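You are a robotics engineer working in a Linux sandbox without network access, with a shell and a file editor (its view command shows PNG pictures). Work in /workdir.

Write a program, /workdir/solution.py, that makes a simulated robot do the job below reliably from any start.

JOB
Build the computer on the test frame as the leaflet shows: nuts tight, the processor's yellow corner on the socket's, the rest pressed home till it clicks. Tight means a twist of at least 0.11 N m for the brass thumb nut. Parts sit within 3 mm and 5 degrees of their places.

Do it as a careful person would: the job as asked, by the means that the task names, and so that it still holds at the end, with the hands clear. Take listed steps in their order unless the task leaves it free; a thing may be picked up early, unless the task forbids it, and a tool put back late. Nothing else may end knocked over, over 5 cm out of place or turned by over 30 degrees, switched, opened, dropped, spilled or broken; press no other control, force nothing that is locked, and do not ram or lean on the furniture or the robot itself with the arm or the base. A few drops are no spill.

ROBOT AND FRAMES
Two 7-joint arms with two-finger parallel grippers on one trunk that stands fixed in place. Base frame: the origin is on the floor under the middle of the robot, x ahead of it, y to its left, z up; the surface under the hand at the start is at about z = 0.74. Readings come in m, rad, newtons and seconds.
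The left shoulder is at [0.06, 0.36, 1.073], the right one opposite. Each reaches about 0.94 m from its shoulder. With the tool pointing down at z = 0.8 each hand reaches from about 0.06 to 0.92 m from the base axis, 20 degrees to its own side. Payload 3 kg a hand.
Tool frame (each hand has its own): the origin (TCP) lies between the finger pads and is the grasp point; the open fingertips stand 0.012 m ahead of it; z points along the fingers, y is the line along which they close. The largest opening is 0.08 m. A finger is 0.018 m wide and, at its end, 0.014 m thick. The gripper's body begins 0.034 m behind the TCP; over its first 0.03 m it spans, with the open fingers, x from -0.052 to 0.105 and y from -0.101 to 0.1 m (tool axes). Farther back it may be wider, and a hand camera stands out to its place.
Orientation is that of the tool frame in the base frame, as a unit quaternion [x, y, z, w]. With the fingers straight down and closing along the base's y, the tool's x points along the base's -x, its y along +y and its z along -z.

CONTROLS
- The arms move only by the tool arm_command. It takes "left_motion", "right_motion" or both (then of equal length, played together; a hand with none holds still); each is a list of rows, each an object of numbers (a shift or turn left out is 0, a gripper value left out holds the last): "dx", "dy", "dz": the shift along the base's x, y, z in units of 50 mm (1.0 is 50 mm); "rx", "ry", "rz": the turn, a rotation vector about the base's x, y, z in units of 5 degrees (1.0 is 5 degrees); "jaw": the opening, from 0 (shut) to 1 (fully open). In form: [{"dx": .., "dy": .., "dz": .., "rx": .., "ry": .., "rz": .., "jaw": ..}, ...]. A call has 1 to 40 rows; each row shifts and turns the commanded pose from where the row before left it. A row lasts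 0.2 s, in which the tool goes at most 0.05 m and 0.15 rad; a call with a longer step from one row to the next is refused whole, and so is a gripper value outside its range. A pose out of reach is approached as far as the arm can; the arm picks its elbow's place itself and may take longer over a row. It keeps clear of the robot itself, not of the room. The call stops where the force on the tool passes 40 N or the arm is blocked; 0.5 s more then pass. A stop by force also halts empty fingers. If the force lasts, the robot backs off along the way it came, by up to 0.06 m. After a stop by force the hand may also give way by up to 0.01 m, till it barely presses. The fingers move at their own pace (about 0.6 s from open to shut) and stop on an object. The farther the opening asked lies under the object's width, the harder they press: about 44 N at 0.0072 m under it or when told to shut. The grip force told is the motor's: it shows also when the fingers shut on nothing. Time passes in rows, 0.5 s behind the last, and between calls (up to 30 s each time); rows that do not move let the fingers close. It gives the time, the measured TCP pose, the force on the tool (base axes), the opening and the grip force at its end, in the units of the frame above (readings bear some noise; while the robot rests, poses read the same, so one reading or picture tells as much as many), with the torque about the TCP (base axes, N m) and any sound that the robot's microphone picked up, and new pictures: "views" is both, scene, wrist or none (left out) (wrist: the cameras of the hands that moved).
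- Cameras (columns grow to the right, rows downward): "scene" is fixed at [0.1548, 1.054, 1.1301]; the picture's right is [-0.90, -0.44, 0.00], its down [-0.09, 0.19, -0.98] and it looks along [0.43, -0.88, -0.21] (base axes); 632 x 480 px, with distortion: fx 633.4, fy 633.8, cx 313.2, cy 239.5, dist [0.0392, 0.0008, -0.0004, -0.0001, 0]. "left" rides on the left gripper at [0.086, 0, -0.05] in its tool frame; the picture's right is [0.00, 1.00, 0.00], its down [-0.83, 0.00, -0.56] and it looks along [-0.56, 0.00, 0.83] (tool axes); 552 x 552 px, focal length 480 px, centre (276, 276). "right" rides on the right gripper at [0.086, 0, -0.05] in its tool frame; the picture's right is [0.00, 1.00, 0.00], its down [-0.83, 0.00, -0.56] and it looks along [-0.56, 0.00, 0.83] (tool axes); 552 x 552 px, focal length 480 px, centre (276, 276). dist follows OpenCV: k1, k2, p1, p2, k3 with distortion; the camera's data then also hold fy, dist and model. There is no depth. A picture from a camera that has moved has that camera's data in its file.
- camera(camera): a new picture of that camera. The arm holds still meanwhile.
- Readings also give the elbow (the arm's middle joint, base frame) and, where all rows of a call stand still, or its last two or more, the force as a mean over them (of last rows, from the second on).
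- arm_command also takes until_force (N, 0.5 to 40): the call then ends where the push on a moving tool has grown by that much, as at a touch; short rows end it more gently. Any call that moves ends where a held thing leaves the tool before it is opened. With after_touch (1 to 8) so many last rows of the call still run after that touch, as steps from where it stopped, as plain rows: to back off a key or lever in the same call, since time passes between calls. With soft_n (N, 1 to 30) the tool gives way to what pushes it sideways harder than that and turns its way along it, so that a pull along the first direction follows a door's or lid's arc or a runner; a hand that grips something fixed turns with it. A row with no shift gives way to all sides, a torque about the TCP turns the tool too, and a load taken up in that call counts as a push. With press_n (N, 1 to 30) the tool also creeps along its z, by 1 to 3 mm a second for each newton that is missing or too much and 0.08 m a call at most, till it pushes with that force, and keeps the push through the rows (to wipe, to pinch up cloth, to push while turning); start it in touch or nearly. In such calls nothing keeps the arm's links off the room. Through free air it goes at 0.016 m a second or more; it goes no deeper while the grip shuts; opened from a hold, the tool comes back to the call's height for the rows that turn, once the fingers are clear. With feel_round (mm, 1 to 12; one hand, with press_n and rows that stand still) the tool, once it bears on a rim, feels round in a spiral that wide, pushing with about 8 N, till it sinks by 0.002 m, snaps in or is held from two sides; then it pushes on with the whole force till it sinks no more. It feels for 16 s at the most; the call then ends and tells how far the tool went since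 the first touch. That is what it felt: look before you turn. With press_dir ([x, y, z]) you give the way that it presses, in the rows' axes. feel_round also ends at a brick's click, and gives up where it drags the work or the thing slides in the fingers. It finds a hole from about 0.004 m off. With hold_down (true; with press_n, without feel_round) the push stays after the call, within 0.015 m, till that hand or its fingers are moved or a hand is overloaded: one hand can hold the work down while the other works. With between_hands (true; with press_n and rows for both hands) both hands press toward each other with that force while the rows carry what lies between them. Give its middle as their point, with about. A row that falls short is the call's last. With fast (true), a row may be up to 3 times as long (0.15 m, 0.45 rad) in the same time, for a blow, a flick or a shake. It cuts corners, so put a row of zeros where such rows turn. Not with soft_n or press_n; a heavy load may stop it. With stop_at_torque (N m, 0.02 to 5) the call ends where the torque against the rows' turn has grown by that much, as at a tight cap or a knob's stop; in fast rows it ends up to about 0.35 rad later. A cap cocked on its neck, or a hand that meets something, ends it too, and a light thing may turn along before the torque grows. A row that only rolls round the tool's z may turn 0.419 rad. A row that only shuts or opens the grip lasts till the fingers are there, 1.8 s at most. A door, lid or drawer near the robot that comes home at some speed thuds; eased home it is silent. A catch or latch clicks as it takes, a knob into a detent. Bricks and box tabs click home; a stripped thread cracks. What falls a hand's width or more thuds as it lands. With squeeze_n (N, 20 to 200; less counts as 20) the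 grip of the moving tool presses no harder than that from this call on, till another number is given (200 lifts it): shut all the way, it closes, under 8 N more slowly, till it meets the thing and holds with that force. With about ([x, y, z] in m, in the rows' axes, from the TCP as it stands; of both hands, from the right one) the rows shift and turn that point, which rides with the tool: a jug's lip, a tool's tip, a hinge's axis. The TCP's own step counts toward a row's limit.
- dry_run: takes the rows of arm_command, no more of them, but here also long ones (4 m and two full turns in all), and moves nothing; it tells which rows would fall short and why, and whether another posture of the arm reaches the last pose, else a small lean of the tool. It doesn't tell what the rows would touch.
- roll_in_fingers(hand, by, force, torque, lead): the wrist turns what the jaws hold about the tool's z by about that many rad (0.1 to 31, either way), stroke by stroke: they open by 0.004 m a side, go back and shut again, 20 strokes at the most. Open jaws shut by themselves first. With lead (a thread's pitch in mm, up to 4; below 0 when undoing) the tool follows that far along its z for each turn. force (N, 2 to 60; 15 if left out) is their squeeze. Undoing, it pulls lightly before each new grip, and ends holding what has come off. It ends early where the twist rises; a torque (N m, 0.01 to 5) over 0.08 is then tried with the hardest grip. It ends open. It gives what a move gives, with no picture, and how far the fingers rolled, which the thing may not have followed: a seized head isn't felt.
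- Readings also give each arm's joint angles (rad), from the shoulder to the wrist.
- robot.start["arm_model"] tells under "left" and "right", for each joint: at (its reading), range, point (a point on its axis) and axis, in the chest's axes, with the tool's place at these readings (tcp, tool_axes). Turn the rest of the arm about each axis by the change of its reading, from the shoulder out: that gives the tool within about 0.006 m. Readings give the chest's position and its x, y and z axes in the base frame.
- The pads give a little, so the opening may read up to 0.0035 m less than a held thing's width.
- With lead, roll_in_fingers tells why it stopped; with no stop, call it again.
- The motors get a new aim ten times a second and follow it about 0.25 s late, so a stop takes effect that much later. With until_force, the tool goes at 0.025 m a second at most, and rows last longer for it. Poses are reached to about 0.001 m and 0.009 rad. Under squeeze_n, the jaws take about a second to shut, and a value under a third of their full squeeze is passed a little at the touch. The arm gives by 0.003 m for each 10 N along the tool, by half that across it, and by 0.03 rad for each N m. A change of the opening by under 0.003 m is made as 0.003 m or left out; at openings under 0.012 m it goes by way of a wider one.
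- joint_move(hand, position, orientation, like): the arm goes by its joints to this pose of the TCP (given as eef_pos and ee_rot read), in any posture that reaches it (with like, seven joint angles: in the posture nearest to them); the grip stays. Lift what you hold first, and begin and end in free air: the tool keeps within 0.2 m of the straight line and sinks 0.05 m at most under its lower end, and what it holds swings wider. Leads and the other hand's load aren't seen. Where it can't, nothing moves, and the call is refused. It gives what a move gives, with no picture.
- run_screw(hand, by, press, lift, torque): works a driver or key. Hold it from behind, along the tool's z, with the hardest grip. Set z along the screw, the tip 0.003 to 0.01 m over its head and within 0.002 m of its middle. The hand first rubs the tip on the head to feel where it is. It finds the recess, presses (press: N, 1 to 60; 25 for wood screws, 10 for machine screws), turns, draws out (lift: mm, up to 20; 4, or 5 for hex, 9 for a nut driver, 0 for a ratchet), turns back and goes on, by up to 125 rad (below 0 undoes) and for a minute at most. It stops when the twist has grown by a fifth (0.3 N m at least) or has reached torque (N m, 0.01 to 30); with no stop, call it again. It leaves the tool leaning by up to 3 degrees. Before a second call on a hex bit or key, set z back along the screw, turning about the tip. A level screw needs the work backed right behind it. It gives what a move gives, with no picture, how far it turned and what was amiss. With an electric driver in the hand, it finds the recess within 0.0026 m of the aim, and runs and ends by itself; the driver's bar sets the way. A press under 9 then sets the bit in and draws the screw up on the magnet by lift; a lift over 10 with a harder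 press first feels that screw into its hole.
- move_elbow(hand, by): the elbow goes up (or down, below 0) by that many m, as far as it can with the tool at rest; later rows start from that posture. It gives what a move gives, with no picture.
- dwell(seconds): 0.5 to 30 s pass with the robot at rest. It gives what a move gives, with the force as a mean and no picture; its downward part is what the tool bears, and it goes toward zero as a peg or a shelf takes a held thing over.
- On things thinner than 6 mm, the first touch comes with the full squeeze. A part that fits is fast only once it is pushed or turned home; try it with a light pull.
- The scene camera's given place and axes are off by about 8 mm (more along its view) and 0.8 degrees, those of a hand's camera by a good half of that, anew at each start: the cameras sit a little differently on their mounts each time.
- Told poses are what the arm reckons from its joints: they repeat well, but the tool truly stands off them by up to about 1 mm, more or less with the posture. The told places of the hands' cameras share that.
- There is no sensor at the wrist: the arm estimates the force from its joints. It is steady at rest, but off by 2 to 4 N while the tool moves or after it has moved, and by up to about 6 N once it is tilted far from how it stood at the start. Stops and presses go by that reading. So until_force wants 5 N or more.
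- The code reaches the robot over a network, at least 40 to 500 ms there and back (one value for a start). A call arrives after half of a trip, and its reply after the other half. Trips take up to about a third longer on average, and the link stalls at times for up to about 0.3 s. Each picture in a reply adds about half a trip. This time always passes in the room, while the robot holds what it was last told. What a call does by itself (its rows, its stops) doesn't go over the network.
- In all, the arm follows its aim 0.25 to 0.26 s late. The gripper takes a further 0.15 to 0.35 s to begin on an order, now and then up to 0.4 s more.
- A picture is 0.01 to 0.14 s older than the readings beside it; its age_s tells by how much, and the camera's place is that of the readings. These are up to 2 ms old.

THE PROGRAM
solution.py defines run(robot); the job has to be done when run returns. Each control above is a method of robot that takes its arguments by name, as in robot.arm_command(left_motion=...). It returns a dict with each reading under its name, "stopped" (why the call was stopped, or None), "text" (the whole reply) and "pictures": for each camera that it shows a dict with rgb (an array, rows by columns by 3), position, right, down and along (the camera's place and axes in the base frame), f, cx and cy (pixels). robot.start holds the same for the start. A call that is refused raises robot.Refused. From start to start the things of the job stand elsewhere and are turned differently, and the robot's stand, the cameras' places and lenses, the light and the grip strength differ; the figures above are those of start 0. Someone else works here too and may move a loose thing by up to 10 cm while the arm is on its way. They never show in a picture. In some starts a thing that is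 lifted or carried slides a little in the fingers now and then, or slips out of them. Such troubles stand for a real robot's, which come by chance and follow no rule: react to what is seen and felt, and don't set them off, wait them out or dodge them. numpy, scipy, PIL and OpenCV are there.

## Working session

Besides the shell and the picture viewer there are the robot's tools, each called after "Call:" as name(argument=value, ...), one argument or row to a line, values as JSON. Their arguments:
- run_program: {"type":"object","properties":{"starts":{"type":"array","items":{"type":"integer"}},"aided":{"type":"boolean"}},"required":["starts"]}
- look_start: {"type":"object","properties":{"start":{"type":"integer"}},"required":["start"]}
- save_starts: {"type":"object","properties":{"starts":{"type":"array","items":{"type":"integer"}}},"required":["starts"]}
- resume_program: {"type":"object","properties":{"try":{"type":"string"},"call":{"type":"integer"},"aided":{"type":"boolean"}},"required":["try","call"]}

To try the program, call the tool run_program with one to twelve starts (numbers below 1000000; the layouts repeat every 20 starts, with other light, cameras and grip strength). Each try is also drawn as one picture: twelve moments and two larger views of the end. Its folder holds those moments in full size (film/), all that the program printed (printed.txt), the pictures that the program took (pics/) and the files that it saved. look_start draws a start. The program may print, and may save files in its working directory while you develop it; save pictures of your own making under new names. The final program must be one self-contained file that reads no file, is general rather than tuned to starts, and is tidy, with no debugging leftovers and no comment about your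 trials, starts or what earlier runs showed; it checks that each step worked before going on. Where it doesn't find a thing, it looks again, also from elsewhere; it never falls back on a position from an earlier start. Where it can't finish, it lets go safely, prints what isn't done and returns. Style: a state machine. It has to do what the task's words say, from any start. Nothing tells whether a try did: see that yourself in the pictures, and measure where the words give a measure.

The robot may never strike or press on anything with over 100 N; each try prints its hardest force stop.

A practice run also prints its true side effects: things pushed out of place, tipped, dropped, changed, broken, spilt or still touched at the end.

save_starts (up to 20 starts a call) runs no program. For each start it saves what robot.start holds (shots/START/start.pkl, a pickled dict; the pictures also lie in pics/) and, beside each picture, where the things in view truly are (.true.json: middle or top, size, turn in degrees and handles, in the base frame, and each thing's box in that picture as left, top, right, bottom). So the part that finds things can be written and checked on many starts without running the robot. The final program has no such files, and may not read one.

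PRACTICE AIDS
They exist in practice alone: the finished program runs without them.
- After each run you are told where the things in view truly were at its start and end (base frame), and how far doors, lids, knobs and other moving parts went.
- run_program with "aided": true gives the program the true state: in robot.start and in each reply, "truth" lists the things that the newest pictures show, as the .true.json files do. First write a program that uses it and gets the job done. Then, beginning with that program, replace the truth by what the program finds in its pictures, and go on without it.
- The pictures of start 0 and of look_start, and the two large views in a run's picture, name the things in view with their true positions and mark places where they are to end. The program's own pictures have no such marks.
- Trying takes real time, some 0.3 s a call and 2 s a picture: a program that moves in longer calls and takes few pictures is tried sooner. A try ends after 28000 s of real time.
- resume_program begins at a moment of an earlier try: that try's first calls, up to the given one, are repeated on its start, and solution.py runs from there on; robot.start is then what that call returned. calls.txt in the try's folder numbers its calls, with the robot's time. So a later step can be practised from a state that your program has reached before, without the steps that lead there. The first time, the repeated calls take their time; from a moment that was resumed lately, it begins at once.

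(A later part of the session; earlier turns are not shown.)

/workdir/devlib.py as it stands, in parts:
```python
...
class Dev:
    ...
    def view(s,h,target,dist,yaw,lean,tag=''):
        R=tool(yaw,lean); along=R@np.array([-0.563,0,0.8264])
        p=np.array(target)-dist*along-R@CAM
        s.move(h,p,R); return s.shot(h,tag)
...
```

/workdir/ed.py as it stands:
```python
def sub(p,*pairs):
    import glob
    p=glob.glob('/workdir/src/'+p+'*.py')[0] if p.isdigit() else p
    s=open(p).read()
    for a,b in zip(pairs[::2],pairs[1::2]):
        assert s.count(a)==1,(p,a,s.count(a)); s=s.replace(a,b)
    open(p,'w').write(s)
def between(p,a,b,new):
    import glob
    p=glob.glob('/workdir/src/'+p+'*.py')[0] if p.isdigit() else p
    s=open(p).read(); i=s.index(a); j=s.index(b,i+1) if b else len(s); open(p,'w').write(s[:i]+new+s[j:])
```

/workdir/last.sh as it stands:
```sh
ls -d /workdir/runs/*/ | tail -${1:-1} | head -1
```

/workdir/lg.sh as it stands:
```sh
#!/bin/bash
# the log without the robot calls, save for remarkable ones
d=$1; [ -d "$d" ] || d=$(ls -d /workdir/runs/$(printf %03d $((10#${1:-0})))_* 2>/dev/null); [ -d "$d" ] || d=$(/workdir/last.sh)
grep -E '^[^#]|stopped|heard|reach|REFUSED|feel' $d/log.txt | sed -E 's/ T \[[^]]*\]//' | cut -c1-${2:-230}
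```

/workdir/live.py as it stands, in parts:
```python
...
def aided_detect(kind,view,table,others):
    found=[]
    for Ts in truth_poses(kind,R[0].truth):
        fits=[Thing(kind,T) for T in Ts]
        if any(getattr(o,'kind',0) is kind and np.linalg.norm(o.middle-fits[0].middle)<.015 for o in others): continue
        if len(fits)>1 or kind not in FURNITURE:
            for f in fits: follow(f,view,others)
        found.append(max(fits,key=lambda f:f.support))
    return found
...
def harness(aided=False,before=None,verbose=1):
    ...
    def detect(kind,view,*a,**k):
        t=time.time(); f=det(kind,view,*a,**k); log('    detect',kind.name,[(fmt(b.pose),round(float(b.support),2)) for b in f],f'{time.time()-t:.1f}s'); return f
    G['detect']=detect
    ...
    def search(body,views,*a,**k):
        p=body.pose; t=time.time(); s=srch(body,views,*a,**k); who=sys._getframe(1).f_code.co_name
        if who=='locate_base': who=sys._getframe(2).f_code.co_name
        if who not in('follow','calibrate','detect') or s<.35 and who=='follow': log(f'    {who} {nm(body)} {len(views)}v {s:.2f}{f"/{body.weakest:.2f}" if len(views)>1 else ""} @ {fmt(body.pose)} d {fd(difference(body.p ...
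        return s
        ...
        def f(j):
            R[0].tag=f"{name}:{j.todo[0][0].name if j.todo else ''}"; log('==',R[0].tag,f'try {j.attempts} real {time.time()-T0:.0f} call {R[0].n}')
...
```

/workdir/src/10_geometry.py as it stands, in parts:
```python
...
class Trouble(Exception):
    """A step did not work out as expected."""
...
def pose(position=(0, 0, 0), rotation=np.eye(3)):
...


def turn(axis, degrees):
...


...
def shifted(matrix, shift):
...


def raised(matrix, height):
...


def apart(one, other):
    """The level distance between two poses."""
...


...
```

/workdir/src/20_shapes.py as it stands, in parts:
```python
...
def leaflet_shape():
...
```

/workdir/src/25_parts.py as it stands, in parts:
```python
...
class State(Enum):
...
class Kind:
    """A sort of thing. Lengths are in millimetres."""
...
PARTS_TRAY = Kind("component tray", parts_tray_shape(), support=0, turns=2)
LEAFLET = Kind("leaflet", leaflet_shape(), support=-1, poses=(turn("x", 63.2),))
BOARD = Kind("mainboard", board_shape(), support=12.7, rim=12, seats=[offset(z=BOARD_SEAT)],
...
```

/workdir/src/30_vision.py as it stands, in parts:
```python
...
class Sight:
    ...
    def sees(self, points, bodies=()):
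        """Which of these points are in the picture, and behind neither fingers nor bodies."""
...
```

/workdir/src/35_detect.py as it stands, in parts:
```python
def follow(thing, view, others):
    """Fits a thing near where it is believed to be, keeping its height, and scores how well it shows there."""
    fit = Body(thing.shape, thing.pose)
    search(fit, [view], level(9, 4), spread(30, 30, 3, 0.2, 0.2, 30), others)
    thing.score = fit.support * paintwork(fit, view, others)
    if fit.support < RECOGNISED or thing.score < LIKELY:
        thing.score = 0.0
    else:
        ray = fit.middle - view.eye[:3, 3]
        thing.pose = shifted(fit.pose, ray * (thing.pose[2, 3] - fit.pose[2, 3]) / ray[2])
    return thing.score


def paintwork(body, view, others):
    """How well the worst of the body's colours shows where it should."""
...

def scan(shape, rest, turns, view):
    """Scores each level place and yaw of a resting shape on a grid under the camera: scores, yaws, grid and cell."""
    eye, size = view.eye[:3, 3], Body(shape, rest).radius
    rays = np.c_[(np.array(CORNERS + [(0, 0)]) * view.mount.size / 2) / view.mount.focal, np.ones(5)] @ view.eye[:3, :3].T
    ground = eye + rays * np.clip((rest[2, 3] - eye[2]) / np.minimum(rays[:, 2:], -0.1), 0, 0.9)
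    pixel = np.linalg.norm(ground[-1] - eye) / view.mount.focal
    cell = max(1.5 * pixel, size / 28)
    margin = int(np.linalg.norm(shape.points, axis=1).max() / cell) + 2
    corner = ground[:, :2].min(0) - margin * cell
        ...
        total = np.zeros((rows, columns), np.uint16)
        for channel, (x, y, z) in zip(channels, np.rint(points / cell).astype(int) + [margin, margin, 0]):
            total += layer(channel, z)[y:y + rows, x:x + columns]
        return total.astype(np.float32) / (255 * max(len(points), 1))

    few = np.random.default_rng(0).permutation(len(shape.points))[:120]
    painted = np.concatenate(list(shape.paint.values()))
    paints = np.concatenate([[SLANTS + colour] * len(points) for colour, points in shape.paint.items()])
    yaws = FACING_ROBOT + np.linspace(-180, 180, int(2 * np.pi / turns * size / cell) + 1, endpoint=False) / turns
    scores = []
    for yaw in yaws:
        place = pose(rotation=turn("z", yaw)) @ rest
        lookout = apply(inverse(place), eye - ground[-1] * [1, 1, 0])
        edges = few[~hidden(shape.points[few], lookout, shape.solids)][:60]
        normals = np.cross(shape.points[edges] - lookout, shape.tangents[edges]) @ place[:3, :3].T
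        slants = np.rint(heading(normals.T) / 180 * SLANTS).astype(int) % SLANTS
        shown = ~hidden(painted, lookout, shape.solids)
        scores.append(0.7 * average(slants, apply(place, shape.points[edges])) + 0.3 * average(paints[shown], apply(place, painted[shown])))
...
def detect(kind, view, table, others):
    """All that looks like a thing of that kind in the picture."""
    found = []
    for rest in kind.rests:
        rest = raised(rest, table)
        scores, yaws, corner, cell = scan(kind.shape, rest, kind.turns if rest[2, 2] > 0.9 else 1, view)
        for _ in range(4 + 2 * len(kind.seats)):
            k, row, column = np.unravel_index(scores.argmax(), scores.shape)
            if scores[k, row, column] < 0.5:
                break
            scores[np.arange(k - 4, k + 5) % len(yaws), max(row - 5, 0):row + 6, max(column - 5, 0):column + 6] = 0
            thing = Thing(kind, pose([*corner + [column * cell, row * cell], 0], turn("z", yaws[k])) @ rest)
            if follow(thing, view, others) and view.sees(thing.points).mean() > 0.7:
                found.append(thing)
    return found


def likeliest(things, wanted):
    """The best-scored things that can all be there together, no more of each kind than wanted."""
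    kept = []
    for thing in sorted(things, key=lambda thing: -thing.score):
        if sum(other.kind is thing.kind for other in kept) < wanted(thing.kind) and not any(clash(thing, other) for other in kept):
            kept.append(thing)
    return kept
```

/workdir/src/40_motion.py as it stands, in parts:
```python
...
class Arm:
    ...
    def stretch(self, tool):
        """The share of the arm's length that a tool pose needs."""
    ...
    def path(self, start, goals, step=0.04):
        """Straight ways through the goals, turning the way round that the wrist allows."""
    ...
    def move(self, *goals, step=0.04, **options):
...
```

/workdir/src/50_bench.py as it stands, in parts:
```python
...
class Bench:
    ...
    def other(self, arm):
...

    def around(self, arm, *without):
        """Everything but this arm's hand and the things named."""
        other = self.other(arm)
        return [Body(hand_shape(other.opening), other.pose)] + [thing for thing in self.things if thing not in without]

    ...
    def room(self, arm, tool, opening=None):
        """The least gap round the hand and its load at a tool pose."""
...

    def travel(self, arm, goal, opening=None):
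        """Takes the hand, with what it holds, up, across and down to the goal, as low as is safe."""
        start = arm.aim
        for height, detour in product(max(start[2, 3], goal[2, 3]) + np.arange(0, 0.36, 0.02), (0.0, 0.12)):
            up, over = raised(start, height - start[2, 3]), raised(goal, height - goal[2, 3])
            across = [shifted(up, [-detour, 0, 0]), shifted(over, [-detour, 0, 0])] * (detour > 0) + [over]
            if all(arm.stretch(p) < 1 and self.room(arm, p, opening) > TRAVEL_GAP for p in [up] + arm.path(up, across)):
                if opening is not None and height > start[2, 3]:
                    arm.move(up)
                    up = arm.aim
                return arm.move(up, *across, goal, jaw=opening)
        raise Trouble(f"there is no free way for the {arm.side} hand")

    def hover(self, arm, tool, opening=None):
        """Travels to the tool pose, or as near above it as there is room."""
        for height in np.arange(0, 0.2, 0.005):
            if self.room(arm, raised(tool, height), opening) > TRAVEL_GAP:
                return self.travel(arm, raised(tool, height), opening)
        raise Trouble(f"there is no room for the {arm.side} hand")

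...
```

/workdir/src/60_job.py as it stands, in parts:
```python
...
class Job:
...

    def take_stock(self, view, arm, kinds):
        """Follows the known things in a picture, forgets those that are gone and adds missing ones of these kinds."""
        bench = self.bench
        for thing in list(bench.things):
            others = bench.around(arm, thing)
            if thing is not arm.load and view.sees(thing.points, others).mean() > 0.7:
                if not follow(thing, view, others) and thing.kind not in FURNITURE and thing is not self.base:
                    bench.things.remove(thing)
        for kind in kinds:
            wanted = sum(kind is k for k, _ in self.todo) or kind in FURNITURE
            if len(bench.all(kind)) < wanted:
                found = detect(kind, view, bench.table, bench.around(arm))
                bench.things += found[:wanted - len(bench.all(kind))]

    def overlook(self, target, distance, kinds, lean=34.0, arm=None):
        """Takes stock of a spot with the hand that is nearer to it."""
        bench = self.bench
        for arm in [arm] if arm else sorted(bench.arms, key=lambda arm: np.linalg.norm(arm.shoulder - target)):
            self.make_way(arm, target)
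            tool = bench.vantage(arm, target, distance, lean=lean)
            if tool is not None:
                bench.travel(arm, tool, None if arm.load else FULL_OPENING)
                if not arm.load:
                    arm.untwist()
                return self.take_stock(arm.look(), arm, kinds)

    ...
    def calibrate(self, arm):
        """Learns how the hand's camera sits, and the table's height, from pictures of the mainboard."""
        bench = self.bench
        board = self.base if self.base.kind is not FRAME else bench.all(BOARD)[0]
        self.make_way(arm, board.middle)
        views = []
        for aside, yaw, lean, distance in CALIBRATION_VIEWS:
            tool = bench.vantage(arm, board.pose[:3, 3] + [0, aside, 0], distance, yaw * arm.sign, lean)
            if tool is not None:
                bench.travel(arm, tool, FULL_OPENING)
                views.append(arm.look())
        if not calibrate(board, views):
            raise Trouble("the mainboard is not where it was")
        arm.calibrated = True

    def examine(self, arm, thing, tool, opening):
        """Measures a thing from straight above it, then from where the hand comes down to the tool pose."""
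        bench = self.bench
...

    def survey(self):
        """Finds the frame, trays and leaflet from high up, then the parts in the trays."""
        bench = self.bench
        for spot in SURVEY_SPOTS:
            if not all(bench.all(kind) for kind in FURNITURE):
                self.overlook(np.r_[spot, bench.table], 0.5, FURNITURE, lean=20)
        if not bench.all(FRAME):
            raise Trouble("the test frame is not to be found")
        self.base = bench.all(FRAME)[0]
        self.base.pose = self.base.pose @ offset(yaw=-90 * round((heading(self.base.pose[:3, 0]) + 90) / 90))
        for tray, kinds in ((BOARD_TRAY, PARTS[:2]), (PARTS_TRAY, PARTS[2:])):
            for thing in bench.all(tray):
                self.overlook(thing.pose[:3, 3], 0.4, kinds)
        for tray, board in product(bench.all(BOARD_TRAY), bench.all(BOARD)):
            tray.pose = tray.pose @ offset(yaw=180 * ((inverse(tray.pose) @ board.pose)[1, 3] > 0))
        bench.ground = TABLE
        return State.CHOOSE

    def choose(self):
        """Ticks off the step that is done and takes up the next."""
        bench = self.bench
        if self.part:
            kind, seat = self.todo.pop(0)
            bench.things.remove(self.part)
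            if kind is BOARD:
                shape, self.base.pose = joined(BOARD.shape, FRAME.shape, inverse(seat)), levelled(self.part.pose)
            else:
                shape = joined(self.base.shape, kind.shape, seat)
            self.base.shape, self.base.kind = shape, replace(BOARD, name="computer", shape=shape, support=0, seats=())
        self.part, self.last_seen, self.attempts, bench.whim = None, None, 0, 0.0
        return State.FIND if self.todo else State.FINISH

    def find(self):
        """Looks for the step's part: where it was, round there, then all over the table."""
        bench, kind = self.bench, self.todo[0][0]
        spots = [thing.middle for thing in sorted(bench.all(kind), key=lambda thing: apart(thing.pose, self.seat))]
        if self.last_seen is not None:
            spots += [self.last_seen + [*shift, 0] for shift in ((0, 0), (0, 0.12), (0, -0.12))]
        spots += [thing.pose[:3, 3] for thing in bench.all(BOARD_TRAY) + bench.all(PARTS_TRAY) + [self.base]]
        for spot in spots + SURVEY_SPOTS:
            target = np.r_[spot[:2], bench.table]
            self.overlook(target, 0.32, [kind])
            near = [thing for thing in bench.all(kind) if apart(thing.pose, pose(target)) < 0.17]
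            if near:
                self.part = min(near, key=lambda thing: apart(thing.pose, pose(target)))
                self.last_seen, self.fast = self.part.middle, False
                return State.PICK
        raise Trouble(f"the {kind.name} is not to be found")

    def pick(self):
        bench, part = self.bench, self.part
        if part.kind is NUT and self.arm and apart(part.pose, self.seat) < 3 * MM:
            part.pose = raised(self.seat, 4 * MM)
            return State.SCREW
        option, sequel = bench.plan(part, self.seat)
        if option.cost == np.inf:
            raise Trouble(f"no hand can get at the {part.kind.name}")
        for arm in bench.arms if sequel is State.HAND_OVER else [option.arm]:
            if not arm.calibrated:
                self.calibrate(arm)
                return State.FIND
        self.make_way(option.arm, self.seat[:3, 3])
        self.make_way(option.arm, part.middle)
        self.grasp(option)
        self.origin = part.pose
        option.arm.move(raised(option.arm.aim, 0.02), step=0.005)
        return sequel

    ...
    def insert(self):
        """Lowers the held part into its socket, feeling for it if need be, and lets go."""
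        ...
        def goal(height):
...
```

View /workdir/tmp/a.png

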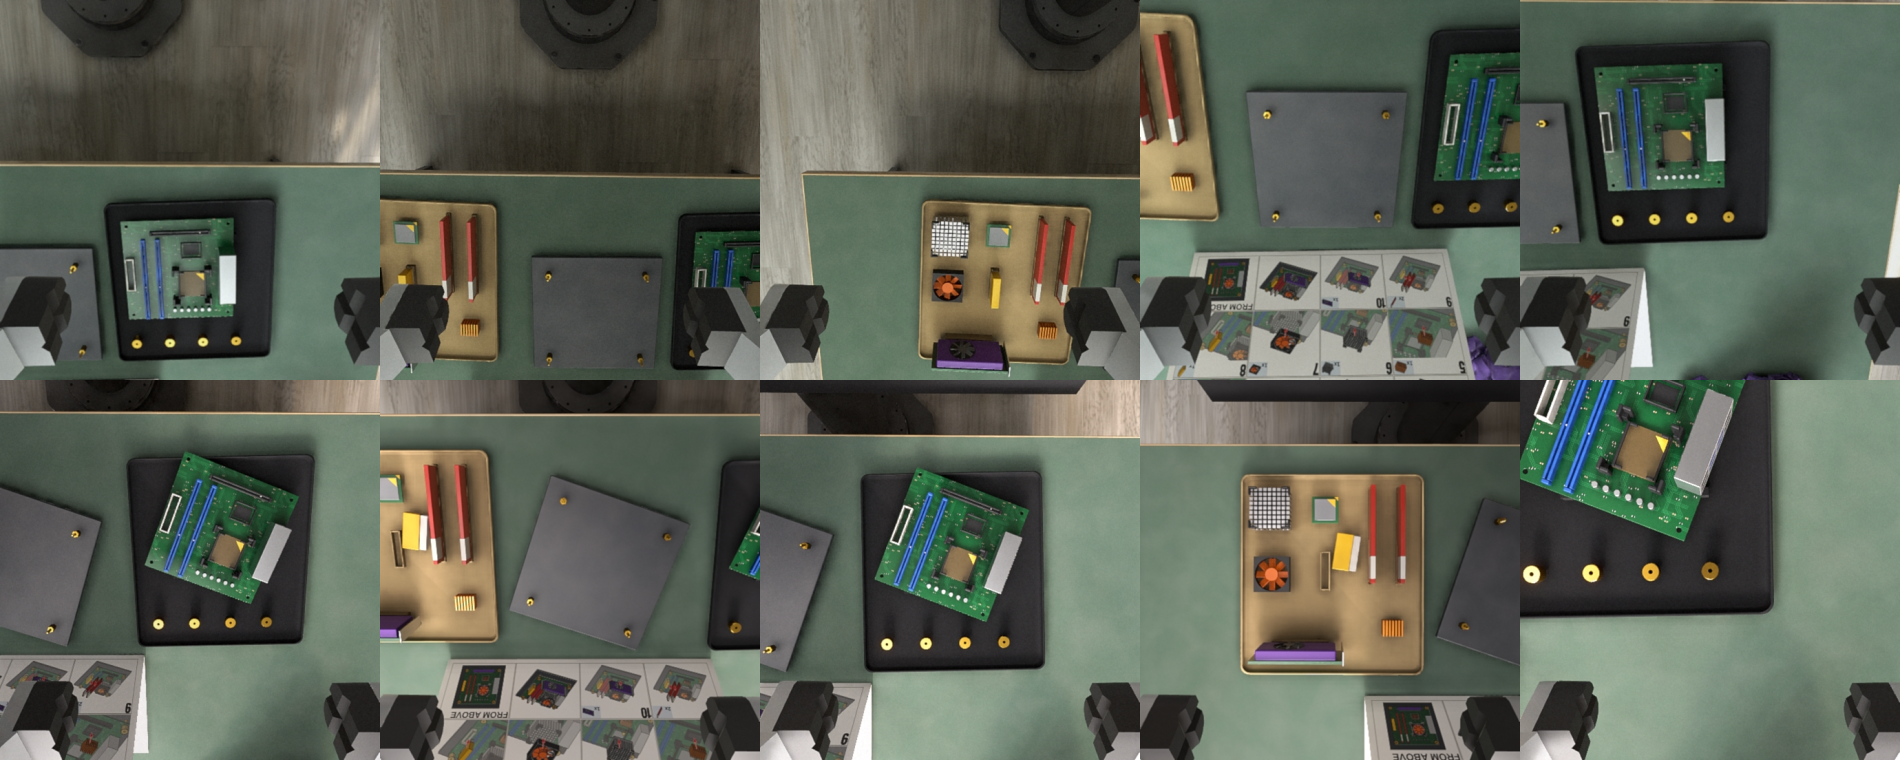

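```bash
cd /workdir && cat > tmp/e.py <<'E'
import sys; sys.path.insert(0,'/workdir')
from ed import *
sub('25','''LEAFLET = Kind("leaflet", leaflet_shape(), support=-1, poses=(turn("x", 63.2),))''',
 '''LEAFLET = Kind("leaflet", leaflet_shape(), support=-1, poses=(turn("x", 63.2),))''')
sub('35','''    thing.score = fit.support * paintwork(fit, view, others)
    if fit.support < RECOGNISED or thing.score < LIKELY:
        thing.score = 0.0
    else:
        ray = fit.middle - view.eye[:3, 3]
''','''    score = fit.support * paintwork(fit, view, others)
    if fit.support < RECOGNISED or score < LIKELY:
        thing.score = 0.0
    else:
        thing.score, ray = max(thing.score, score), fit.middle - view.eye[:3, 3]
''',
'def scan(shape, rest, turns, view):','def scan(shape, rest, span, view):',
'''    yaws = FACING_ROBOT + np.linspace(-180, 180, int(2 * np.pi / turns * size / cell) + 1, endpoint=False) / turns
''','''    yaws = FACING_ROBOT + span * np.linspace(-0.5, 0.5, int(np.radians(span) * size / cell) + 1, endpoint=False)
''',
'''        scores, yaws, corner, cell = scan(kind.shape, rest, kind.turns if rest[2, 2] > 0.9 else 1, view)
''','''        span = 60 if kind is LEAFLET else 360 / kind.turns if rest[2, 2] > 0.9 else 360
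        scores, yaws, corner, cell = scan(kind.shape, rest, span, view)
''',
'''def likeliest(things, wanted):
    """The best-scored things that can all be there together, no more of each kind than wanted."""
    kept = []
    for thing in sorted(things, key=lambda thing: -thing.score):
        if sum''','''def likeliest(things, wanted, certain=()):
    """The certain things, and the best-scored others that can be there with them, no more of each kind than wanted."""
    kept = list(certain)
    for thing in sorted(things, key=lambda thing: -thing.score):
        if thing not in kept and sum''')
sub('50','''    def around(self, arm, *without):''','''    def sure(self, kind):
        return [thing for thing in self.all(kind) if thing.score >= SURE]

    def around(self, arm, *without):''')
between('50','    def travel(self','    def hover(','''    def travel(self, arm, goal, opening=None):
        """Takes the hand, with what it holds, up, across and down to the goal, as low as is safe."""
        start = arm.aim
        low, high = sorted((start[2, 3], goal[2, 3]))
        for height, detour in product([*high + np.arange(0, 0.36, 0.02), *np.arange(high, low, -0.03)[1:], low], (0.0, 0.12)):
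            up, over = raised(start, max(height - start[2, 3], 0)), raised(goal, height - goal[2, 3])
            across = [shifted(up, [-detour, 0, 0]), shifted(over, [-detour, 0, 0])] * (detour > 0) + [over]
            if all(arm.stretch(p) < 1 and self.room(arm, p, opening) > TRAVEL_GAP for p in [up] + arm.path(up, across)):
                if opening is not None and height > start[2, 3]:
                    arm.move(up)
                    up = arm.aim
                return arm.move(up, *across, goal, jaw=opening)
        raise Trouble(f"there is no free way for the {arm.side} hand")

''')
between('60','    def take_stock','    def overlook(','''    def wanted(self, kind):
        """How many loose things of that kind there are."""
        return sum(kind is other for other, _ in self.todo) or int(kind in FURNITURE)

    def take_stock(self, view, arm, kinds):
        """Follows the known things in a picture, and seeks those that are gone and the doubtful ones of these kinds."""
        bench, kinds = self.bench, list(kinds)
        loads = [hand.load for hand in bench.arms if hand.load]
        for thing in bench.things:
            others = bench.around(arm, thing)
            if thing not in loads and view.sees(thing.points, others).mean() > 0.7 and not follow(thing, view, others):
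                kinds.append(thing.kind)
        for kind in dict.fromkeys(kinds):
            others = bench.around(arm, *[thing for thing in bench.things if thing.score < SURE])
            if self.base and kind is self.base.kind:
                for found in likeliest(detect(kind, view, bench.table, others), lambda kind: 1):
                    self.base.pose, self.base.score = found.pose, found.score
            elif len(bench.sure(kind)) < self.wanted(kind):
                certain = [thing for thing in bench.things if thing in (self.base, *loads) or thing is self.part and thing.score]
                bench.things = likeliest(bench.things + detect(kind, view, bench.table, others), self.wanted, certain)

''')
sub('60','''"""Learns how the hand's camera sits, and the table's height, from pictures of the mainboard."""''','''"""Learns how the hand's camera sits from pictures of the mainboard."""''',
'''        arm.calibrated = True
''','''        arm.calibrated = True
        for leaflet in bench.all(LEAFLET) * (not bench.other(arm).calibrated):
            self.overlook(leaflet.middle, 0.5, [], lean=0, arm=arm)
''')
between('60','    def survey(self)','    def choose(','''    def survey(self):
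        """Finds the frame and the trays from high up, then the leaflet behind them and the parts in the trays."""
        bench = self.bench
        for spot in SURVEY_SPOTS:
            if not all(bench.sure(kind) for kind in (FRAME, *TRAYS)):
                self.overlook(np.r_[spot, bench.table], 0.5, (FRAME, *TRAYS), lean=20)
        if not bench.all(FRAME):
            raise Trouble("the test frame is not to be found")
        self.base = bench.all(FRAME)[0]
        for aside in (0, 0.15, -0.15):
            if not bench.sure(LEAFLET):
                self.overlook(self.base.pose[:3, 3] + [0.27, aside, 0.13], 0.5, [LEAFLET], lean=0)
        for tray, kinds in ((PARTS_TRAY, PARTS[2:]), (BOARD_TRAY, PARTS[:2])):
            for thing in bench.all(tray):
                self.overlook(thing.pose[:3, 3], 0.4, kinds)
        bench.ground = TABLE
        return State.CHOOSE

''')
between('60','    def find(self)','    def pick(','''    def find(self):
        """Looks for the step's part: where it was, round there, then all over the table."""
        bench, kind = self.bench, self.todo[0][0]
        spots = [thing.middle for thing in sorted(bench.all(kind), key=lambda thing: apart(thing.pose, self.seat))]
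        if self.last_seen is not None:
            spots = [self.last_seen + [*shift, 0] for shift in ((0, 0), (0, 0.12), (0, -0.12))] + spots
        spots += [thing.pose[:3, 3] for thing in bench.all(BOARD_TRAY) + bench.all(PARTS_TRAY) + [self.base]]
        for spot in spots + SURVEY_SPOTS:
            target = pose([*spot[:2], bench.table])
            self.overlook(target[:3, 3], 0.32, [kind])
            found = [thing for thing in bench.sure(kind) if apart(thing.pose, target) < 0.17]
            if found:
                self.part = min(found, key=lambda thing: apart(thing.pose, target))
                break
        else:
            self.part = max((thing for thing in bench.all(kind) if thing.score), key=lambda thing: thing.score, default=None)
        if self.part is None:
            raise Trouble(f"the {kind.name} is not to be found")
        self.last_seen, self.fast = self.part.middle, False
        return State.PICK

''')
sub('live.py','''round(float(b.support),2)) for b in f]''','''round(float(b.score),2)) for b in sorted(f,key=lambda b:-b.score)[:5]]''',
"found.append(max(fits,key=lambda f:f.support))","found.append(max(fits,key=lambda f:f.score)); found[-1].score=.9",
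"or s<.35 and who=='follow'","or s<.3 and sys._getframe(2).f_code.co_name=='take_stock'")
E
python3 tmp/e.py && cat > solution.py <<'E'
import sys; sys.path.insert(0,'/workdir')
import live
from dev import *
def before(j):
    j.todo=[t for t in j.todo if t[0] is not NUT]
run=live.harness(aided=False,before=before)
E
python3 -c "import solution"
```

```text
(no output)
```

Call:
run_program(
  starts=[20,24,27,30],
)

```text
start 20: the program ran to its end; ended at 624 s after 245 calls; force stops 0; side effects: none; picture: runs/027_start20/film.png
truly, at the start (base frame, m): test frame middle [0.691, -0.006, 0.758], turned -180.0 degrees; mainboard middle [0.622, 0.233, 0.77], turned -88.0 degrees; processor middle [0.548, -0.305, 0.755], turned -92.0 degrees; brass thumb nut middle [0.749, 0.327, 0.752], turned -88.0 degrees; brass thumb nut middle [0.751, 0.272, 0.752], turned -88.0 degrees; brass thumb nut middle [0.753, 0.217, 0.752], turned -88.0 degrees; brass thumb nut middle [0.755, 0.162, 0.752], turned -88.0 degrees; processor heat sink middle [0.546, -0.38, 0.762], turned -92.0 degrees; processor fan middle [0.636, -0.383, 0.751], turned -92.0 degrees; copper chipset cooler middle [0.717, -0.216, 0.752], turned -92.0 degrees; yellow power module middle [0.634, -0.308, 0.761], turned -92.0 degrees; red memory module middle [0.587, -0.201, 0.761], turned -92.0 degrees; red memory module middle [0.586, -0.241, 0.761], turned -92.0 degrees; purple graphics card middle [0.74, -0.347, 0.78], turned -92.0 degrees; black mainboard tray middle [0.651, 0.254, 0.746], turned -88.0 degrees; beige component tray middle [0.639, -0.298, 0.749], turned -92.0 degrees
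truly, at the end (base frame, m): test frame middle [0.691, -0.006, 0.758], turned -180.0 degrees; mainboard middle [0.554, -0.067, 0.756], turned -159.0 degrees; processor middle [0.548, -0.305, 0.755], turned -92.0 degrees; brass thumb nut middle [0.753, 0.217, 0.752], turned -88.0 degrees; brass thumb nut middle [0.755, 0.162, 0.752], turned -88.0 degrees; processor heat sink middle [0.546, -0.38, 0.762], turned -92.0 degrees; processor fan middle [0.636, -0.383, 0.751], turned -92.0 degrees; copper chipset cooler middle [0.717, -0.216, 0.752], turned -92.0 degrees; yellow power module middle [0.634, -0.308, 0.761], turned -92.0 degrees; red memory module middle [0.587, -0.201, 0.761], turned -92.0 degrees; red memory module middle [0.586, -0.241, 0.761], turned -92.0 degrees; purple graphics card middle [0.74, -0.347, 0.78], turned -92.0 degrees; beige component tray middle [0.639, -0.298, 0.749], turned -92.0 degrees; black mainboard tray middle [0.652, 0.254, 0.746], turned -88.0 degrees
Not done: mainboard, processor, chipset cooler, heat sink, fan, power module, memory module, memory module, graphics card. Last trouble: the mainboard is not to be found.

start 24: the program ran to its end; ended at 729 s after 284 calls; force stops 0; side effects: none; picture: runs/027_start24/film.png
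truly, at the start (base frame, m): test frame middle [0.365, -0.16, 0.758], turned -177.0 degrees; mainboard middle [0.38, 0.165, 0.77], turned -173.0 degrees; processor middle [0.313, -0.445, 0.755], turned -93.0 degrees; brass thumb nut middle [0.49, 0.196, 0.752], turned -85.0 degrees; brass thumb nut middle [0.494, 0.141, 0.752], turned -85.0 degrees; brass thumb nut middle [0.499, 0.086, 0.752], turned -85.0 degrees; brass thumb nut middle [0.503, 0.031, 0.752], turned -85.0 degrees; processor heat sink middle [0.31, -0.519, 0.762], turned -93.0 degrees; processor fan middle [0.4, -0.524, 0.751], turned -93.0 degrees; copper chipset cooler middle [0.483, -0.357, 0.752], turned -93.0 degrees; yellow power module middle [0.399, -0.449, 0.761], turned -93.0 degrees; red memory module middle [0.354, -0.341, 0.761], turned -93.0 degrees; red memory module middle [0.352, -0.381, 0.761], turned -93.0 degrees; purple graphics card middle [0.505, -0.489, 0.78], turned -93.0 degrees; computer leaflet middle [0.683, -0.115, 0.873], turned -94.0 degrees; beige component tray middle [0.404, -0.439, 0.749], turned -93.0 degrees
truly, at the end (base frame, m): test frame middle [0.365, -0.16, 0.758], turned -177.0 degrees; mainboard middle [0.366, -0.159, 0.781], turned -87.0 degrees; processor middle [0.327, -0.149, 0.773], turned -91.0 degrees; brass thumb nut middle [0.49, 0.196, 0.752], turned -85.0 degrees; brass thumb nut middle [0.494, 0.141, 0.752], turned -85.0 degrees; brass thumb nut middle [0.499, 0.086, 0.752], turned -85.0 degrees; brass thumb nut middle [0.503, 0.031, 0.752], turned -85.0 degrees; processor heat sink middle [0.31, -0.519, 0.762], turned -93.0 degrees; processor fan middle [0.4, -0.524, 0.751], turned -93.0 degrees; copper chipset cooler middle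 [0.483, -0.357, 0.752], turned -93.0 degrees; yellow power module middle [0.399, -0.449, 0.761], turned -93.0 degrees; red memory module middle [0.354, -0.341, 0.761], turned -93.0 degrees; red memory module middle [0.352, -0.381, 0.761], turned -93.0 degrees; purple graphics card middle [0.505, -0.489, 0.78], turned -93.0 degrees; beige component tray middle [0.404, -0.439, 0.749], turned -93.0 degrees; black mainboard tray middle [0.396, 0.118, 0.746], turned -85.0 degrees
Not done: processor, chipset cooler, heat sink, fan, power module, memory module, memory module, graphics card. Last trouble: the processor is not to be found.

start 27: the program ran to its end; ended at 216 s after 88 calls; force stops 2, the hardest at 47 N; side effects: tc board is still touched; picture: runs/027_start27/film.png
truly, at the start (base frame, m): test frame middle [0.468, -0.014, 0.758], turned -109.0 degrees; mainboard middle [0.417, 0.289, 0.77], turned -111.0 degrees; processor middle [0.354, -0.305, 0.755], turned -90.0 degrees; brass thumb nut middle [0.554, 0.363, 0.752], turned -89.0 degrees; brass thumb nut middle [0.555, 0.308, 0.752], turned -89.0 degrees; brass thumb nut middle [0.557, 0.253, 0.752], turned -89.0 degrees; brass thumb nut middle [0.558, 0.198, 0.752], turned -89.0 degrees; processor heat sink middle [0.355, -0.38, 0.762], turned -90.0 degrees; processor fan middle [0.445, -0.38, 0.751], turned -90.0 degrees; copper chipset cooler middle [0.52, -0.21, 0.752], turned -90.0 degrees; yellow power module middle [0.414, -0.275, 0.75], turned 81.0 degrees; red memory module middle [0.39, -0.2, 0.761], turned -90.0 degrees; red memory module middle [0.39, -0.24, 0.761], turned -90.0 degrees; purple graphics card middle [0.548, -0.34, 0.78], turned -90.0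 degrees; beige component tray middle [0.445, -0.295, 0.749], turned -90.0 degrees; black mainboard tray middle [0.456, 0.291, 0.746], turned -89.0 degrees
truly, at the end (base frame, m): test frame middle [0.468, -0.014, 0.758], turned -109.0 degrees; mainboard middle [0.48, 0.346, 0.958], turned -91.0 degrees; processor middle [0.354, -0.305, 0.755], turned -90.0 degrees; brass thumb nut middle [0.554, 0.363, 0.752], turned -89.0 degrees; brass thumb nut middle [0.555, 0.308, 0.752], turned -89.0 degrees; brass thumb nut middle [0.557, 0.253, 0.752], turned -89.0 degrees; brass thumb nut middle [0.558, 0.198, 0.752], turned -89.0 degrees; processor heat sink middle [0.355, -0.38, 0.762], turned -90.0 degrees; processor fan middle [0.445, -0.38, 0.751], turned -90.0 degrees; copper chipset cooler middle [0.52, -0.21, 0.752], turned -90.0 degrees; yellow power module middle [0.414, -0.275, 0.75], turned 81.0 degrees; red memory module middle [0.39, -0.2, 0.761], turned -90.0 degrees; red memory module middle [0.39, -0.24, 0.761], turned -90.0 degrees; purple graphics card middle [0.548, -0.34, 0.78], turned -90.0 degrees; black mainboard tray middle [0.456, 0.291, 0.746], turned -89.0 degrees; beige component tray middle [0.445, -0.295, 0.749], turned -90.0 degrees
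Not done: mainboard, processor, chipset cooler, heat sink, fan, power module, memory module, memory module, graphics card. Last trouble: there is no place to lay the mainboard down.

start 30: the program ran to its end; ended at 446 s after 159 calls; force stops 1, the hardest at 46 N; side effects: tc board is still touched; picture: runs/027_start30/film.png
truly, at the start (base frame, m): test frame middle [0.429, -0.025, 0.758], turned -86.0 degrees; mainboard middle [0.409, 0.281, 0.77], turned -81.0 degrees; processor middle [0.355, -0.324, 0.755], turned -88.0 degrees; brass thumb nut middle [0.523, 0.391, 0.752], turned -81.0 degrees; brass thumb nut middle [0.532, 0.337, 0.752], turned -81.0 degrees; brass thumb nut middle [0.541, 0.282, 0.752], turned -81.0 degrees; brass thumb nut middle [0.549, 0.228, 0.752], turned -81.0 degrees; processor heat sink middle [0.359, -0.399, 0.762], turned -88.0 degrees; processor fan middle [0.449, -0.397, 0.751], turned -88.0 degrees; copper chipset cooler middle [0.518, -0.224, 0.752], turned -88.0 degrees; red memory module middle [0.388, -0.218, 0.761], turned -88.0 degrees; red memory module middle [0.389, -0.258, 0.761], turned -88.0 degrees; purple graphics card middle [0.55, -0.354, 0.78], turned -88.0 degrees; black mainboard tray middle [0.436, 0.306, 0.746], turned -81.0 degrees; computer leaflet middle [0.723, 0.019, 0.873], turned -86.0 degrees; beige component tray middle [0.446, -0.312, 0.749], turned -88.0 degrees
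truly, at the end (base frame, m): test frame middle [0.429, -0.025, 0.758], turned -86.0 degrees; processor middle [0.355, -0.324, 0.755], turned -88.0 degrees; brass thumb nut middle [0.523, 0.391, 0.752], turned -81.0 degrees; brass thumb nut middle [0.532, 0.337, 0.752], turned -81.0 degrees; brass thumb nut middle [0.541, 0.282, 0.752], turned -81.0 degrees; brass thumb nut middle [0.549, 0.228, 0.752], turned -81.0 degrees; processor heat sink middle [0.359, -0.399, 0.762], turned -88.0 degrees; processor fan middle [0.449, -0.397, 0.751], turned -88.0 degrees; copper chipset cooler middle [0.518, -0.224, 0.752], turned -88.0 degrees; yellow power module middle [0.419, -0.294, 0.75], turned 101.0 degrees; red memory module middle [0.388, -0.218, 0.761], turned -88.0 degrees; red memory module middle [0.389, -0.258, 0.761], turned -88.0 degrees; purple graphics card middle [0.55, -0.354, 0.78], turned -88.0 degrees; black mainboard tray middle [0.436, 0.306, 0.746], turned -81.0 degrees; beige component tray middle [0.446, -0.312, 0.749], turned -88.0 degrees
Not done: mainboard, processor, chipset cooler, heat sink, fan, power module, memory module, memory module, graphics card. Last trouble: the mainboard is not to be found.
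```

```bash
cd /workdir; for s in 20 27; do echo "#### $s"; ./lg.sh runs/027_start$s 210 | grep -v "settled" | head -70; done
```

```text
#### 20
BEGIN 19:28:44
== survey:mainboard try 0 real 0 call 0
    detect test frame [('601.41 228.07 740.00 / -88.09 0.03 -0.04', 0.35), ('659.49 231.26 740.00 / -87.97 -0.01 0.14', 0.31), ('631.96 234.63 740.00 / -88.07 0.03 -0.01', 0.28)] 0.5s
    detect mainboard tray [('634.05 260.05 740.00 / -88.11 -0.08 -0.17', 0.66), ('624.33 240.18 740.00 / -178.57 0.03 0.04', 0.4), ('565.58 239.93 740.00 / -0.07 0.01 0.01', 0.31)] 0.3s
    detect component tray [] 0.3s
    detect test frame [('689.05 -10.63 740.00 / -90.16 0.07 -0.16', 0.51), ('689.13 16.03 740.00 / -90.46 0.03 -0.18', 0.34)] 0.5s
    detect component tray [] 0.3s
    detect component tray [('639.32 -299.51 740.00 / -92.51 -0.06 -0.07', 0.63), ('628.99 -287.08 740.00 / 177.47 -0.00 -0.01', 0.49), ('640.52 -269.31 740.00 / -92.25 0.01 -0.06', 0.39)] 0.5s
    detect leaflet [('919.74 -14.73 872.90 / -89.05 0.09 63.48', 0.38)] 0.5s
    detect processor [('551.22 -305.07 752.80 / -93.06 -0.00 -0.01', 0.63)] 0.8s
    detect chipset cooler [('717.72 -218.97 744.00 / -92.13 -0.02 0.01', 0.77), ('548.08 -409.41 744.00 / -92.92 -0.01 0.01', 0.41), ('551.03 -409.58 744.00 / -92.52 -0.01 0.00', 0.31), ('557.20 -409.80 744.00 
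    detect heat sink [('548.73 -378.14 744.00 / -92.49 0.01 0.01', 0.61), ('548.14 -390.53 744.00 / -92.44 0.01 -0.03', 0.4), ('544.84 -381.18 744.00 / -83.19 0.00 0.01', 0.31)] 0.3s
    detect fan [('636.86 -381.69 744.00 / -92.84 -0.01 -0.04', 0.5), ('637.06 -382.04 744.00 / -94.60 0.01 -0.02', 0.41)] 0.2s
    detect power module [('639.78 -308.85 744.00 / -92.43 0.00 -0.00', 0.77), ('639.79 -308.85 744.00 / -92.42 -0.00 -0.00', 0.76), ('641.54 -293.61 749.70 / 52.11 89.99 144.50', 0.41), ('548.80 -409.71 744.00 
    detect memory module [('591.17 -202.65 738.50 / -92.37 0.01 -0.00', 0.72), ('590.19 -202.66 738.50 / -92.40 0.00 0.00', 0.69), ('589.59 -242.10 738.50 / -92.29 0.02 0.00', 0.59), ('589.86 -242.09 738.50 / -
    detect graphics card [('740.04 -348.37 743.50 / -92.37 0.03 0.14', 0.33)] 1.2s
    detect mainboard [('611.27 227.54 754.30 / -88.22 -0.09 -0.20', 0.56), ('605.22 227.38 754.30 / -88.23 -0.09 0.00', 0.34), ('619.64 227.81 754.30 / -88.19 -0.08 -0.03', 0.31), ('584.28 226.63 754.30 / -88.2
== choose:mainboard try 0 real 50 call 19
== find:mainboard try 0 real 50 call 19
== pick:mainboard try 0 real 55 call 21
    plan 0.39 left hold -73.30 0.00 29.00 / 90.00 0.00 0.00 open 36.0 yaw 2 INSERT
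    calibrated True 7 0.67 622.66 232.40 755.05 / -88.13 0.11 -0.07 mount -5.49 4.57 2.66 / -0.90 0.48 -0.14
== find:mainboard try 0 real 98 call 41
== pick:mainboard try 0 real 104 call 43
    plan 0.39 left hold -73.30 0.00 29.00 / 90.00 0.00 0.00 open 36.0 yaw 2 INSERT
    examine mainboard 1v 0.68 @ 622.62 232.66 755.21 / -88.10 0.11 -0.17 d -0.06 0.67 0.17 / 0.02 0.00 -0.08 1.3s
    examine mainboard 2v 0.61/0.50 @ 622.54 232.58 755.27 / -88.11 0.08 -0.23 d -0.08 -0.08 0.05 / -0.03 0.06 -0.01 0.1s
    grip 0.36 -0.09 -0.17 / -0.15 0.00 0.27 seen 0.14 -0.09 -0.12 / -0.15 -0.20 0.27 0.37
== insert:mainboard try 0 real 122 call 52
#53 t=119 l arm_ motion=17 | 620.1 306.1 922.9 ypr 1.9 0.2 0.1 F [0.0, 0.4, -0.8] w 0.0/26 stopped in row 4 (left hand): the held thing left the tool; the commanded pose is now the measured one
!! TROUBLE insert the left hand was stopped on its way
== recover:mainboard try 1 real 125 call 53
    detect mainboard [] 1.4s
== find:mainboard try 1 real 134 call 57
    detect mainboard [('625.41 256.01 754.30 / -86.70 0.09 -0.13', 0.66), ('632.54 256.40 754.30 / -86.69 0.13 -0.03', 0.43), ('604.24 254.76 754.30 / -86.69 0.05 -0.00', 0.29)] 2.9s
== pick:mainboard try 1 real 145 call 60
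    plan 0.58 left hold -73.30 0.00 29.00 / 90.00 0.00 0.00 open 36.0 yaw 3 INSERT
    examine mainboard 1v 0.68 @ 625.14 256.02 755.02 / -86.75 0.02 -0.11 d -0.27 0.02 0.72 / -0.07 -0.03 -0.05 3.8s
    examine mainboard 2v 0.62/0.51 @ 625.10 255.99 755.32 / -86.77 -0.00 -0.19 d -0.04 -0.03 0.30 / -0.02 0.08 -0.02 0.7s
    grip 0.22 0.12 0.28 / 0.25 -0.15 0.14 seen 0.07 0.12 0.57 / 0.25 -0.31 0.14 0.3
== insert:mainboard try 1 real 175 call 71
    sight_base test frame 1v 0.37 @ 690.88 -6.02 739.54 / -89.67 0.02 -0.12 d 1.27 -2.19 -0.46 / -0.01 0.00 0.48 0.1s
    insert test frame 1v 0.58 @ 688.88 -4.85 739.54 / -89.57 0.00 0.00 d -2.00 1.18 0.00 / 0.00 -0.00 0.10 0.1s
    insert test frame 2v 0.19/0.17 @ 691.19 -5.69 739.82 / -89.68 -0.00 -0.00 d 0.30 0.34 0.28 / -0.00 0.00 -0.01 0.1s
!! TROUBLE insert the test frame is not where it was
== recover:mainboard try 2 real 193 call 76
== insert:mainboard try 2 real 210 call 81
#82 t=194 l arm_ motion=30 | 690.9 119.5 1078.4 ypr 0.1 0.0 -1.7 F [0.2, -0.9, -1.4] w 0.0/23 heard: thud stopped in row 24 (left hand): the held thing left the tool; the commanded pose is now the measured one
!! TROUBLE insert the left hand was stopped on its way
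== recover:mainboard try 3 real 223 call 82
    detect mainboard [] 2.7s
== find:mainboard try 3 real 236 call 88
    detect mainboard [] 1.3s
    detect mainboard [] 0.6s
    follow test frame 1v 0.30 @ 690.13 -4.76 739.08 / -90.37 0.06 -0.01 d -2.06 0.98 -0.46 / -0.06 0.01 -0.79 0.2s
    detect mainboard [] 1.2s
    detect test frame [('689.25 -4.58 740.00 / -90.12 0.03 0.00', 0.32)] 1.3s
    detect mainboard [] 0.7s
    detect mainboard [] 0.5s
    detect mainboard [] 4.1s
    detect mainboard [] 1.2s
    detect mainboard [] 4.8s
    detect mainboard [] 1.6s
    detect mainboard [] 2.5s
    detect mainboard [] 0.6s
    detect mainboard [] 0.6s
    detect mainboard [] 1.0s
    detect mainboard [] 1.0s
!! TROUBLE find the mainboard is not to be found
== recover:mainboard try 4 real 328 call 127
#### 27
BEGIN 19:28:43
== survey:mainboard try 0 real 0 call 0
    detect test frame [('492.68 321.31 740.00 / -88.71 -0.04 0.01', 0.32)] 0.5s
    detect mainboard tray [('456.68 302.19 740.00 / -88.53 0.00 0.05', 0.59), ('467.31 282.78 740.00 / 1.33 -0.00 -0.02', 0.46), ('402.96 294.98 740.00 / -88.70 -0.04 -0.04', 0.41), ('447.75 308.84 740.00 / -17
    detect component tray [('349.77 293.68 740.00 / -88.63 -0.01 -0.04', 0.41)] 0.3s
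    detect test frame [('475.99 -10.30 740.00 / -108.94 0.02 0.15', 0.57)] 0.5s
    detect component tray [] 0.5s
    detect component tray [('451.07 -289.01 740.00 / -89.98 -0.20 0.24', 0.59), ('408.03 -292.07 740.00 / -89.94 -0.05 0.01', 0.49), ('440.85 -278.49 740.00 / -179.96 0.04 0.02', 0.44)] 0.5s
    detect leaflet [('695.80 -31.81 872.90 / -89.74 0.03 62.85', 0.34)] 0.5s
    detect processor [('361.24 -301.35 752.80 / -90.17 -0.00 -0.01', 0.67)] 0.5s
    detect chipset cooler [('526.92 -206.52 744.00 / -89.87 0.00 -0.00', 0.73), ('526.94 -206.52 744.00 / -89.87 0.00 -0.00', 0.73)] 0.2s
    detect heat sink [('362.11 -376.08 744.00 / -90.16 0.00 0.01', 0.51), ('362.09 -388.85 744.00 / -90.00 -0.05 0.01', 0.33)] 0.3s
    detect fan [('451.67 -376.20 744.00 / -90.16 0.04 -0.00', 0.59)] 0.2s
    detect power module [('423.44 -254.61 749.70 / -134.60 89.99 -36.18', 0.81), ('423.43 -254.60 749.70 / -135.40 89.99 -36.98', 0.81), ('417.09 -297.46 749.70 / -126.02 89.99 152.63', 0.64), ('417.10 -297.46 
    detect memory module [('396.75 -195.54 738.50 / -90.05 0.00 0.02', 0.62), ('396.48 -235.81 738.50 / -89.69 0.04 0.00', 0.46), ('396.51 -235.82 738.50 / -89.70 0.04 0.00', 0.46), ('391.36 -195.53 738.50 / -8
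    detect graphics card [('554.84 -337.36 743.50 / -90.17 0.07 0.06', 0.42), ('554.81 -337.33 743.50 / -90.18 0.06 0.08', 0.4)] 1.5s
    detect mainboard [('419.73 294.50 754.30 / -110.63 0.19 -0.19', 0.61), ('426.98 291.79 754.30 / -110.64 0.11 -0.02', 0.36)] 1.1s
== choose:mainboard try 0 real 54 call 22
== find:mainboard try 0 real 54 call 22
== pick:mainboard try 0 real 58 call 24
    plan 0.34 left hold -73.30 0.00 29.00 / 90.00 0.00 0.00 open 36.0 yaw -21 INSERT
    calibrated True 7 0.65 417.92 288.33 754.53 / -110.61 -0.01 -0.02 mount -4.09 -4.01 -4.34 / -0.26 -0.21 -0.03
== find:mainboard try 0 real 101 call 44
== pick:mainboard try 0 real 106 call 46
    plan 0.34 left hold -73.30 0.00 29.00 / 90.00 0.00 0.00 open 36.0 yaw -21 INSERT
    examine mainboard 1v 0.61 @ 418.09 288.50 754.41 / -110.72 0.07 -0.01 d 0.32 0.09 -0.12 / 0.03 -0.12 -0.10 1.0s
    examine mainboard 2v 0.54/0.43 @ 417.94 288.45 754.40 / -110.69 0.08 -0.01 d -0.15 -0.05 -0.01 / 0.01 -0.00 0.04 0.1s
    grip -0.27 0.04 -0.11 / 0.20 -0.05 0.17 seen -0.21 0.04 -0.10 / 0.20 -0.29 0.17 0.39
== insert:mainboard try 0 real 126 call 55
    sight_base test frame 1v 0.55 @ 468.59 -14.90 739.37 / -108.78 0.01 0.14 d -7.40 -4.60 -0.63 / -0.01 0.01 0.15 0.1s
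    insert test frame 1v 0.42 @ 469.56 -14.97 739.37 / -108.69 -0.00 -0.00 d 0.98 -0.07 -0.00 / -0.00 0.00 0.10 0.1s
    insert test frame 2v 0.28/0.26 @ 469.25 -14.97 739.24 / -108.76 -0.00 0.01 d 0.66 -0.07 -0.13 / -0.00 -0.00 0.02 0.1s
!! TROUBLE insert the test frame is not where it was
== recover:mainboard try 1 real 141 call 60
== insert:mainboard try 1 real 160 call 65
#66 t=153 l arm_ motion=30 | 550.2 214.9 1295.5 ypr -17.8 -1.5 -2.1 F [1.2, 2.6, 2.1] w 23.8/37 the right forearm leant on something, up to 47 N hardest press of base, trunk or arm so far: 44 N stopped in row 1
!! TROUBLE insert the left hand was stopped on its way
== recover:mainboard try 2 real 178 call 66
== insert:mainboard try 2 real 191 call 70
#71 t=168 l arm_ motion=29 | 542.7 222.3 1286.9 ypr -16.9 0.8 1.7 F [2.0, 1.2, -1.5] w 23.8/37 the right forearm leant on something, up to 32 N hardest press of base, trunk or arm so far: 44 N stopped in row 16
!! TROUBLE insert the left hand was stopped on its way
== recover:mainboard try 3 real 203 call 71
== set_aside:mainboard try 3 real 215 call 75
!! TROUBLE set_aside there is no place to lay the mainboard down
== recover:mainboard try 4 real 215 call 75
== insert:mainboard try 4 real 215 call 75
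#76 t=184 l arm_ motion=29 | 549.6 217.4 1292.0 ypr -17.8 0.2 1.4 F [0.0, -0.7, -1.8] w 23.8/37 the right forearm leant on something, up to 45 N hardest press of base, trunk or arm so far: 45 N stopped in row 1
!! TROUBLE insert the left hand was stopped on its way
== recover:mainboard try 5 real 226 call 76
== insert:mainboard try 5 real 237 call 80
#81 t=200 l arm_ motion=29 | 552.4 215.0 1240.0 ypr -16.3 -0.7 -2.2 F [3.1, 5.8, 0.4] w 24.7/37 the right forearm leant on something, up to 39 N hardest press of base, trunk or arm so far: 45 N stopped in row 1
!! TROUBLE insert the left hand was stopped on its way
== recover:mainboard try 6 real 249 call 81
== set_aside:mainboard try 6 real 262 call 87
!! TROUBLE set_aside there is no place to lay the mainboard down
== recover:mainboard try 7 real 263 call 87
== finish:mainboard try 7 real 263 call 87
END real 267
```

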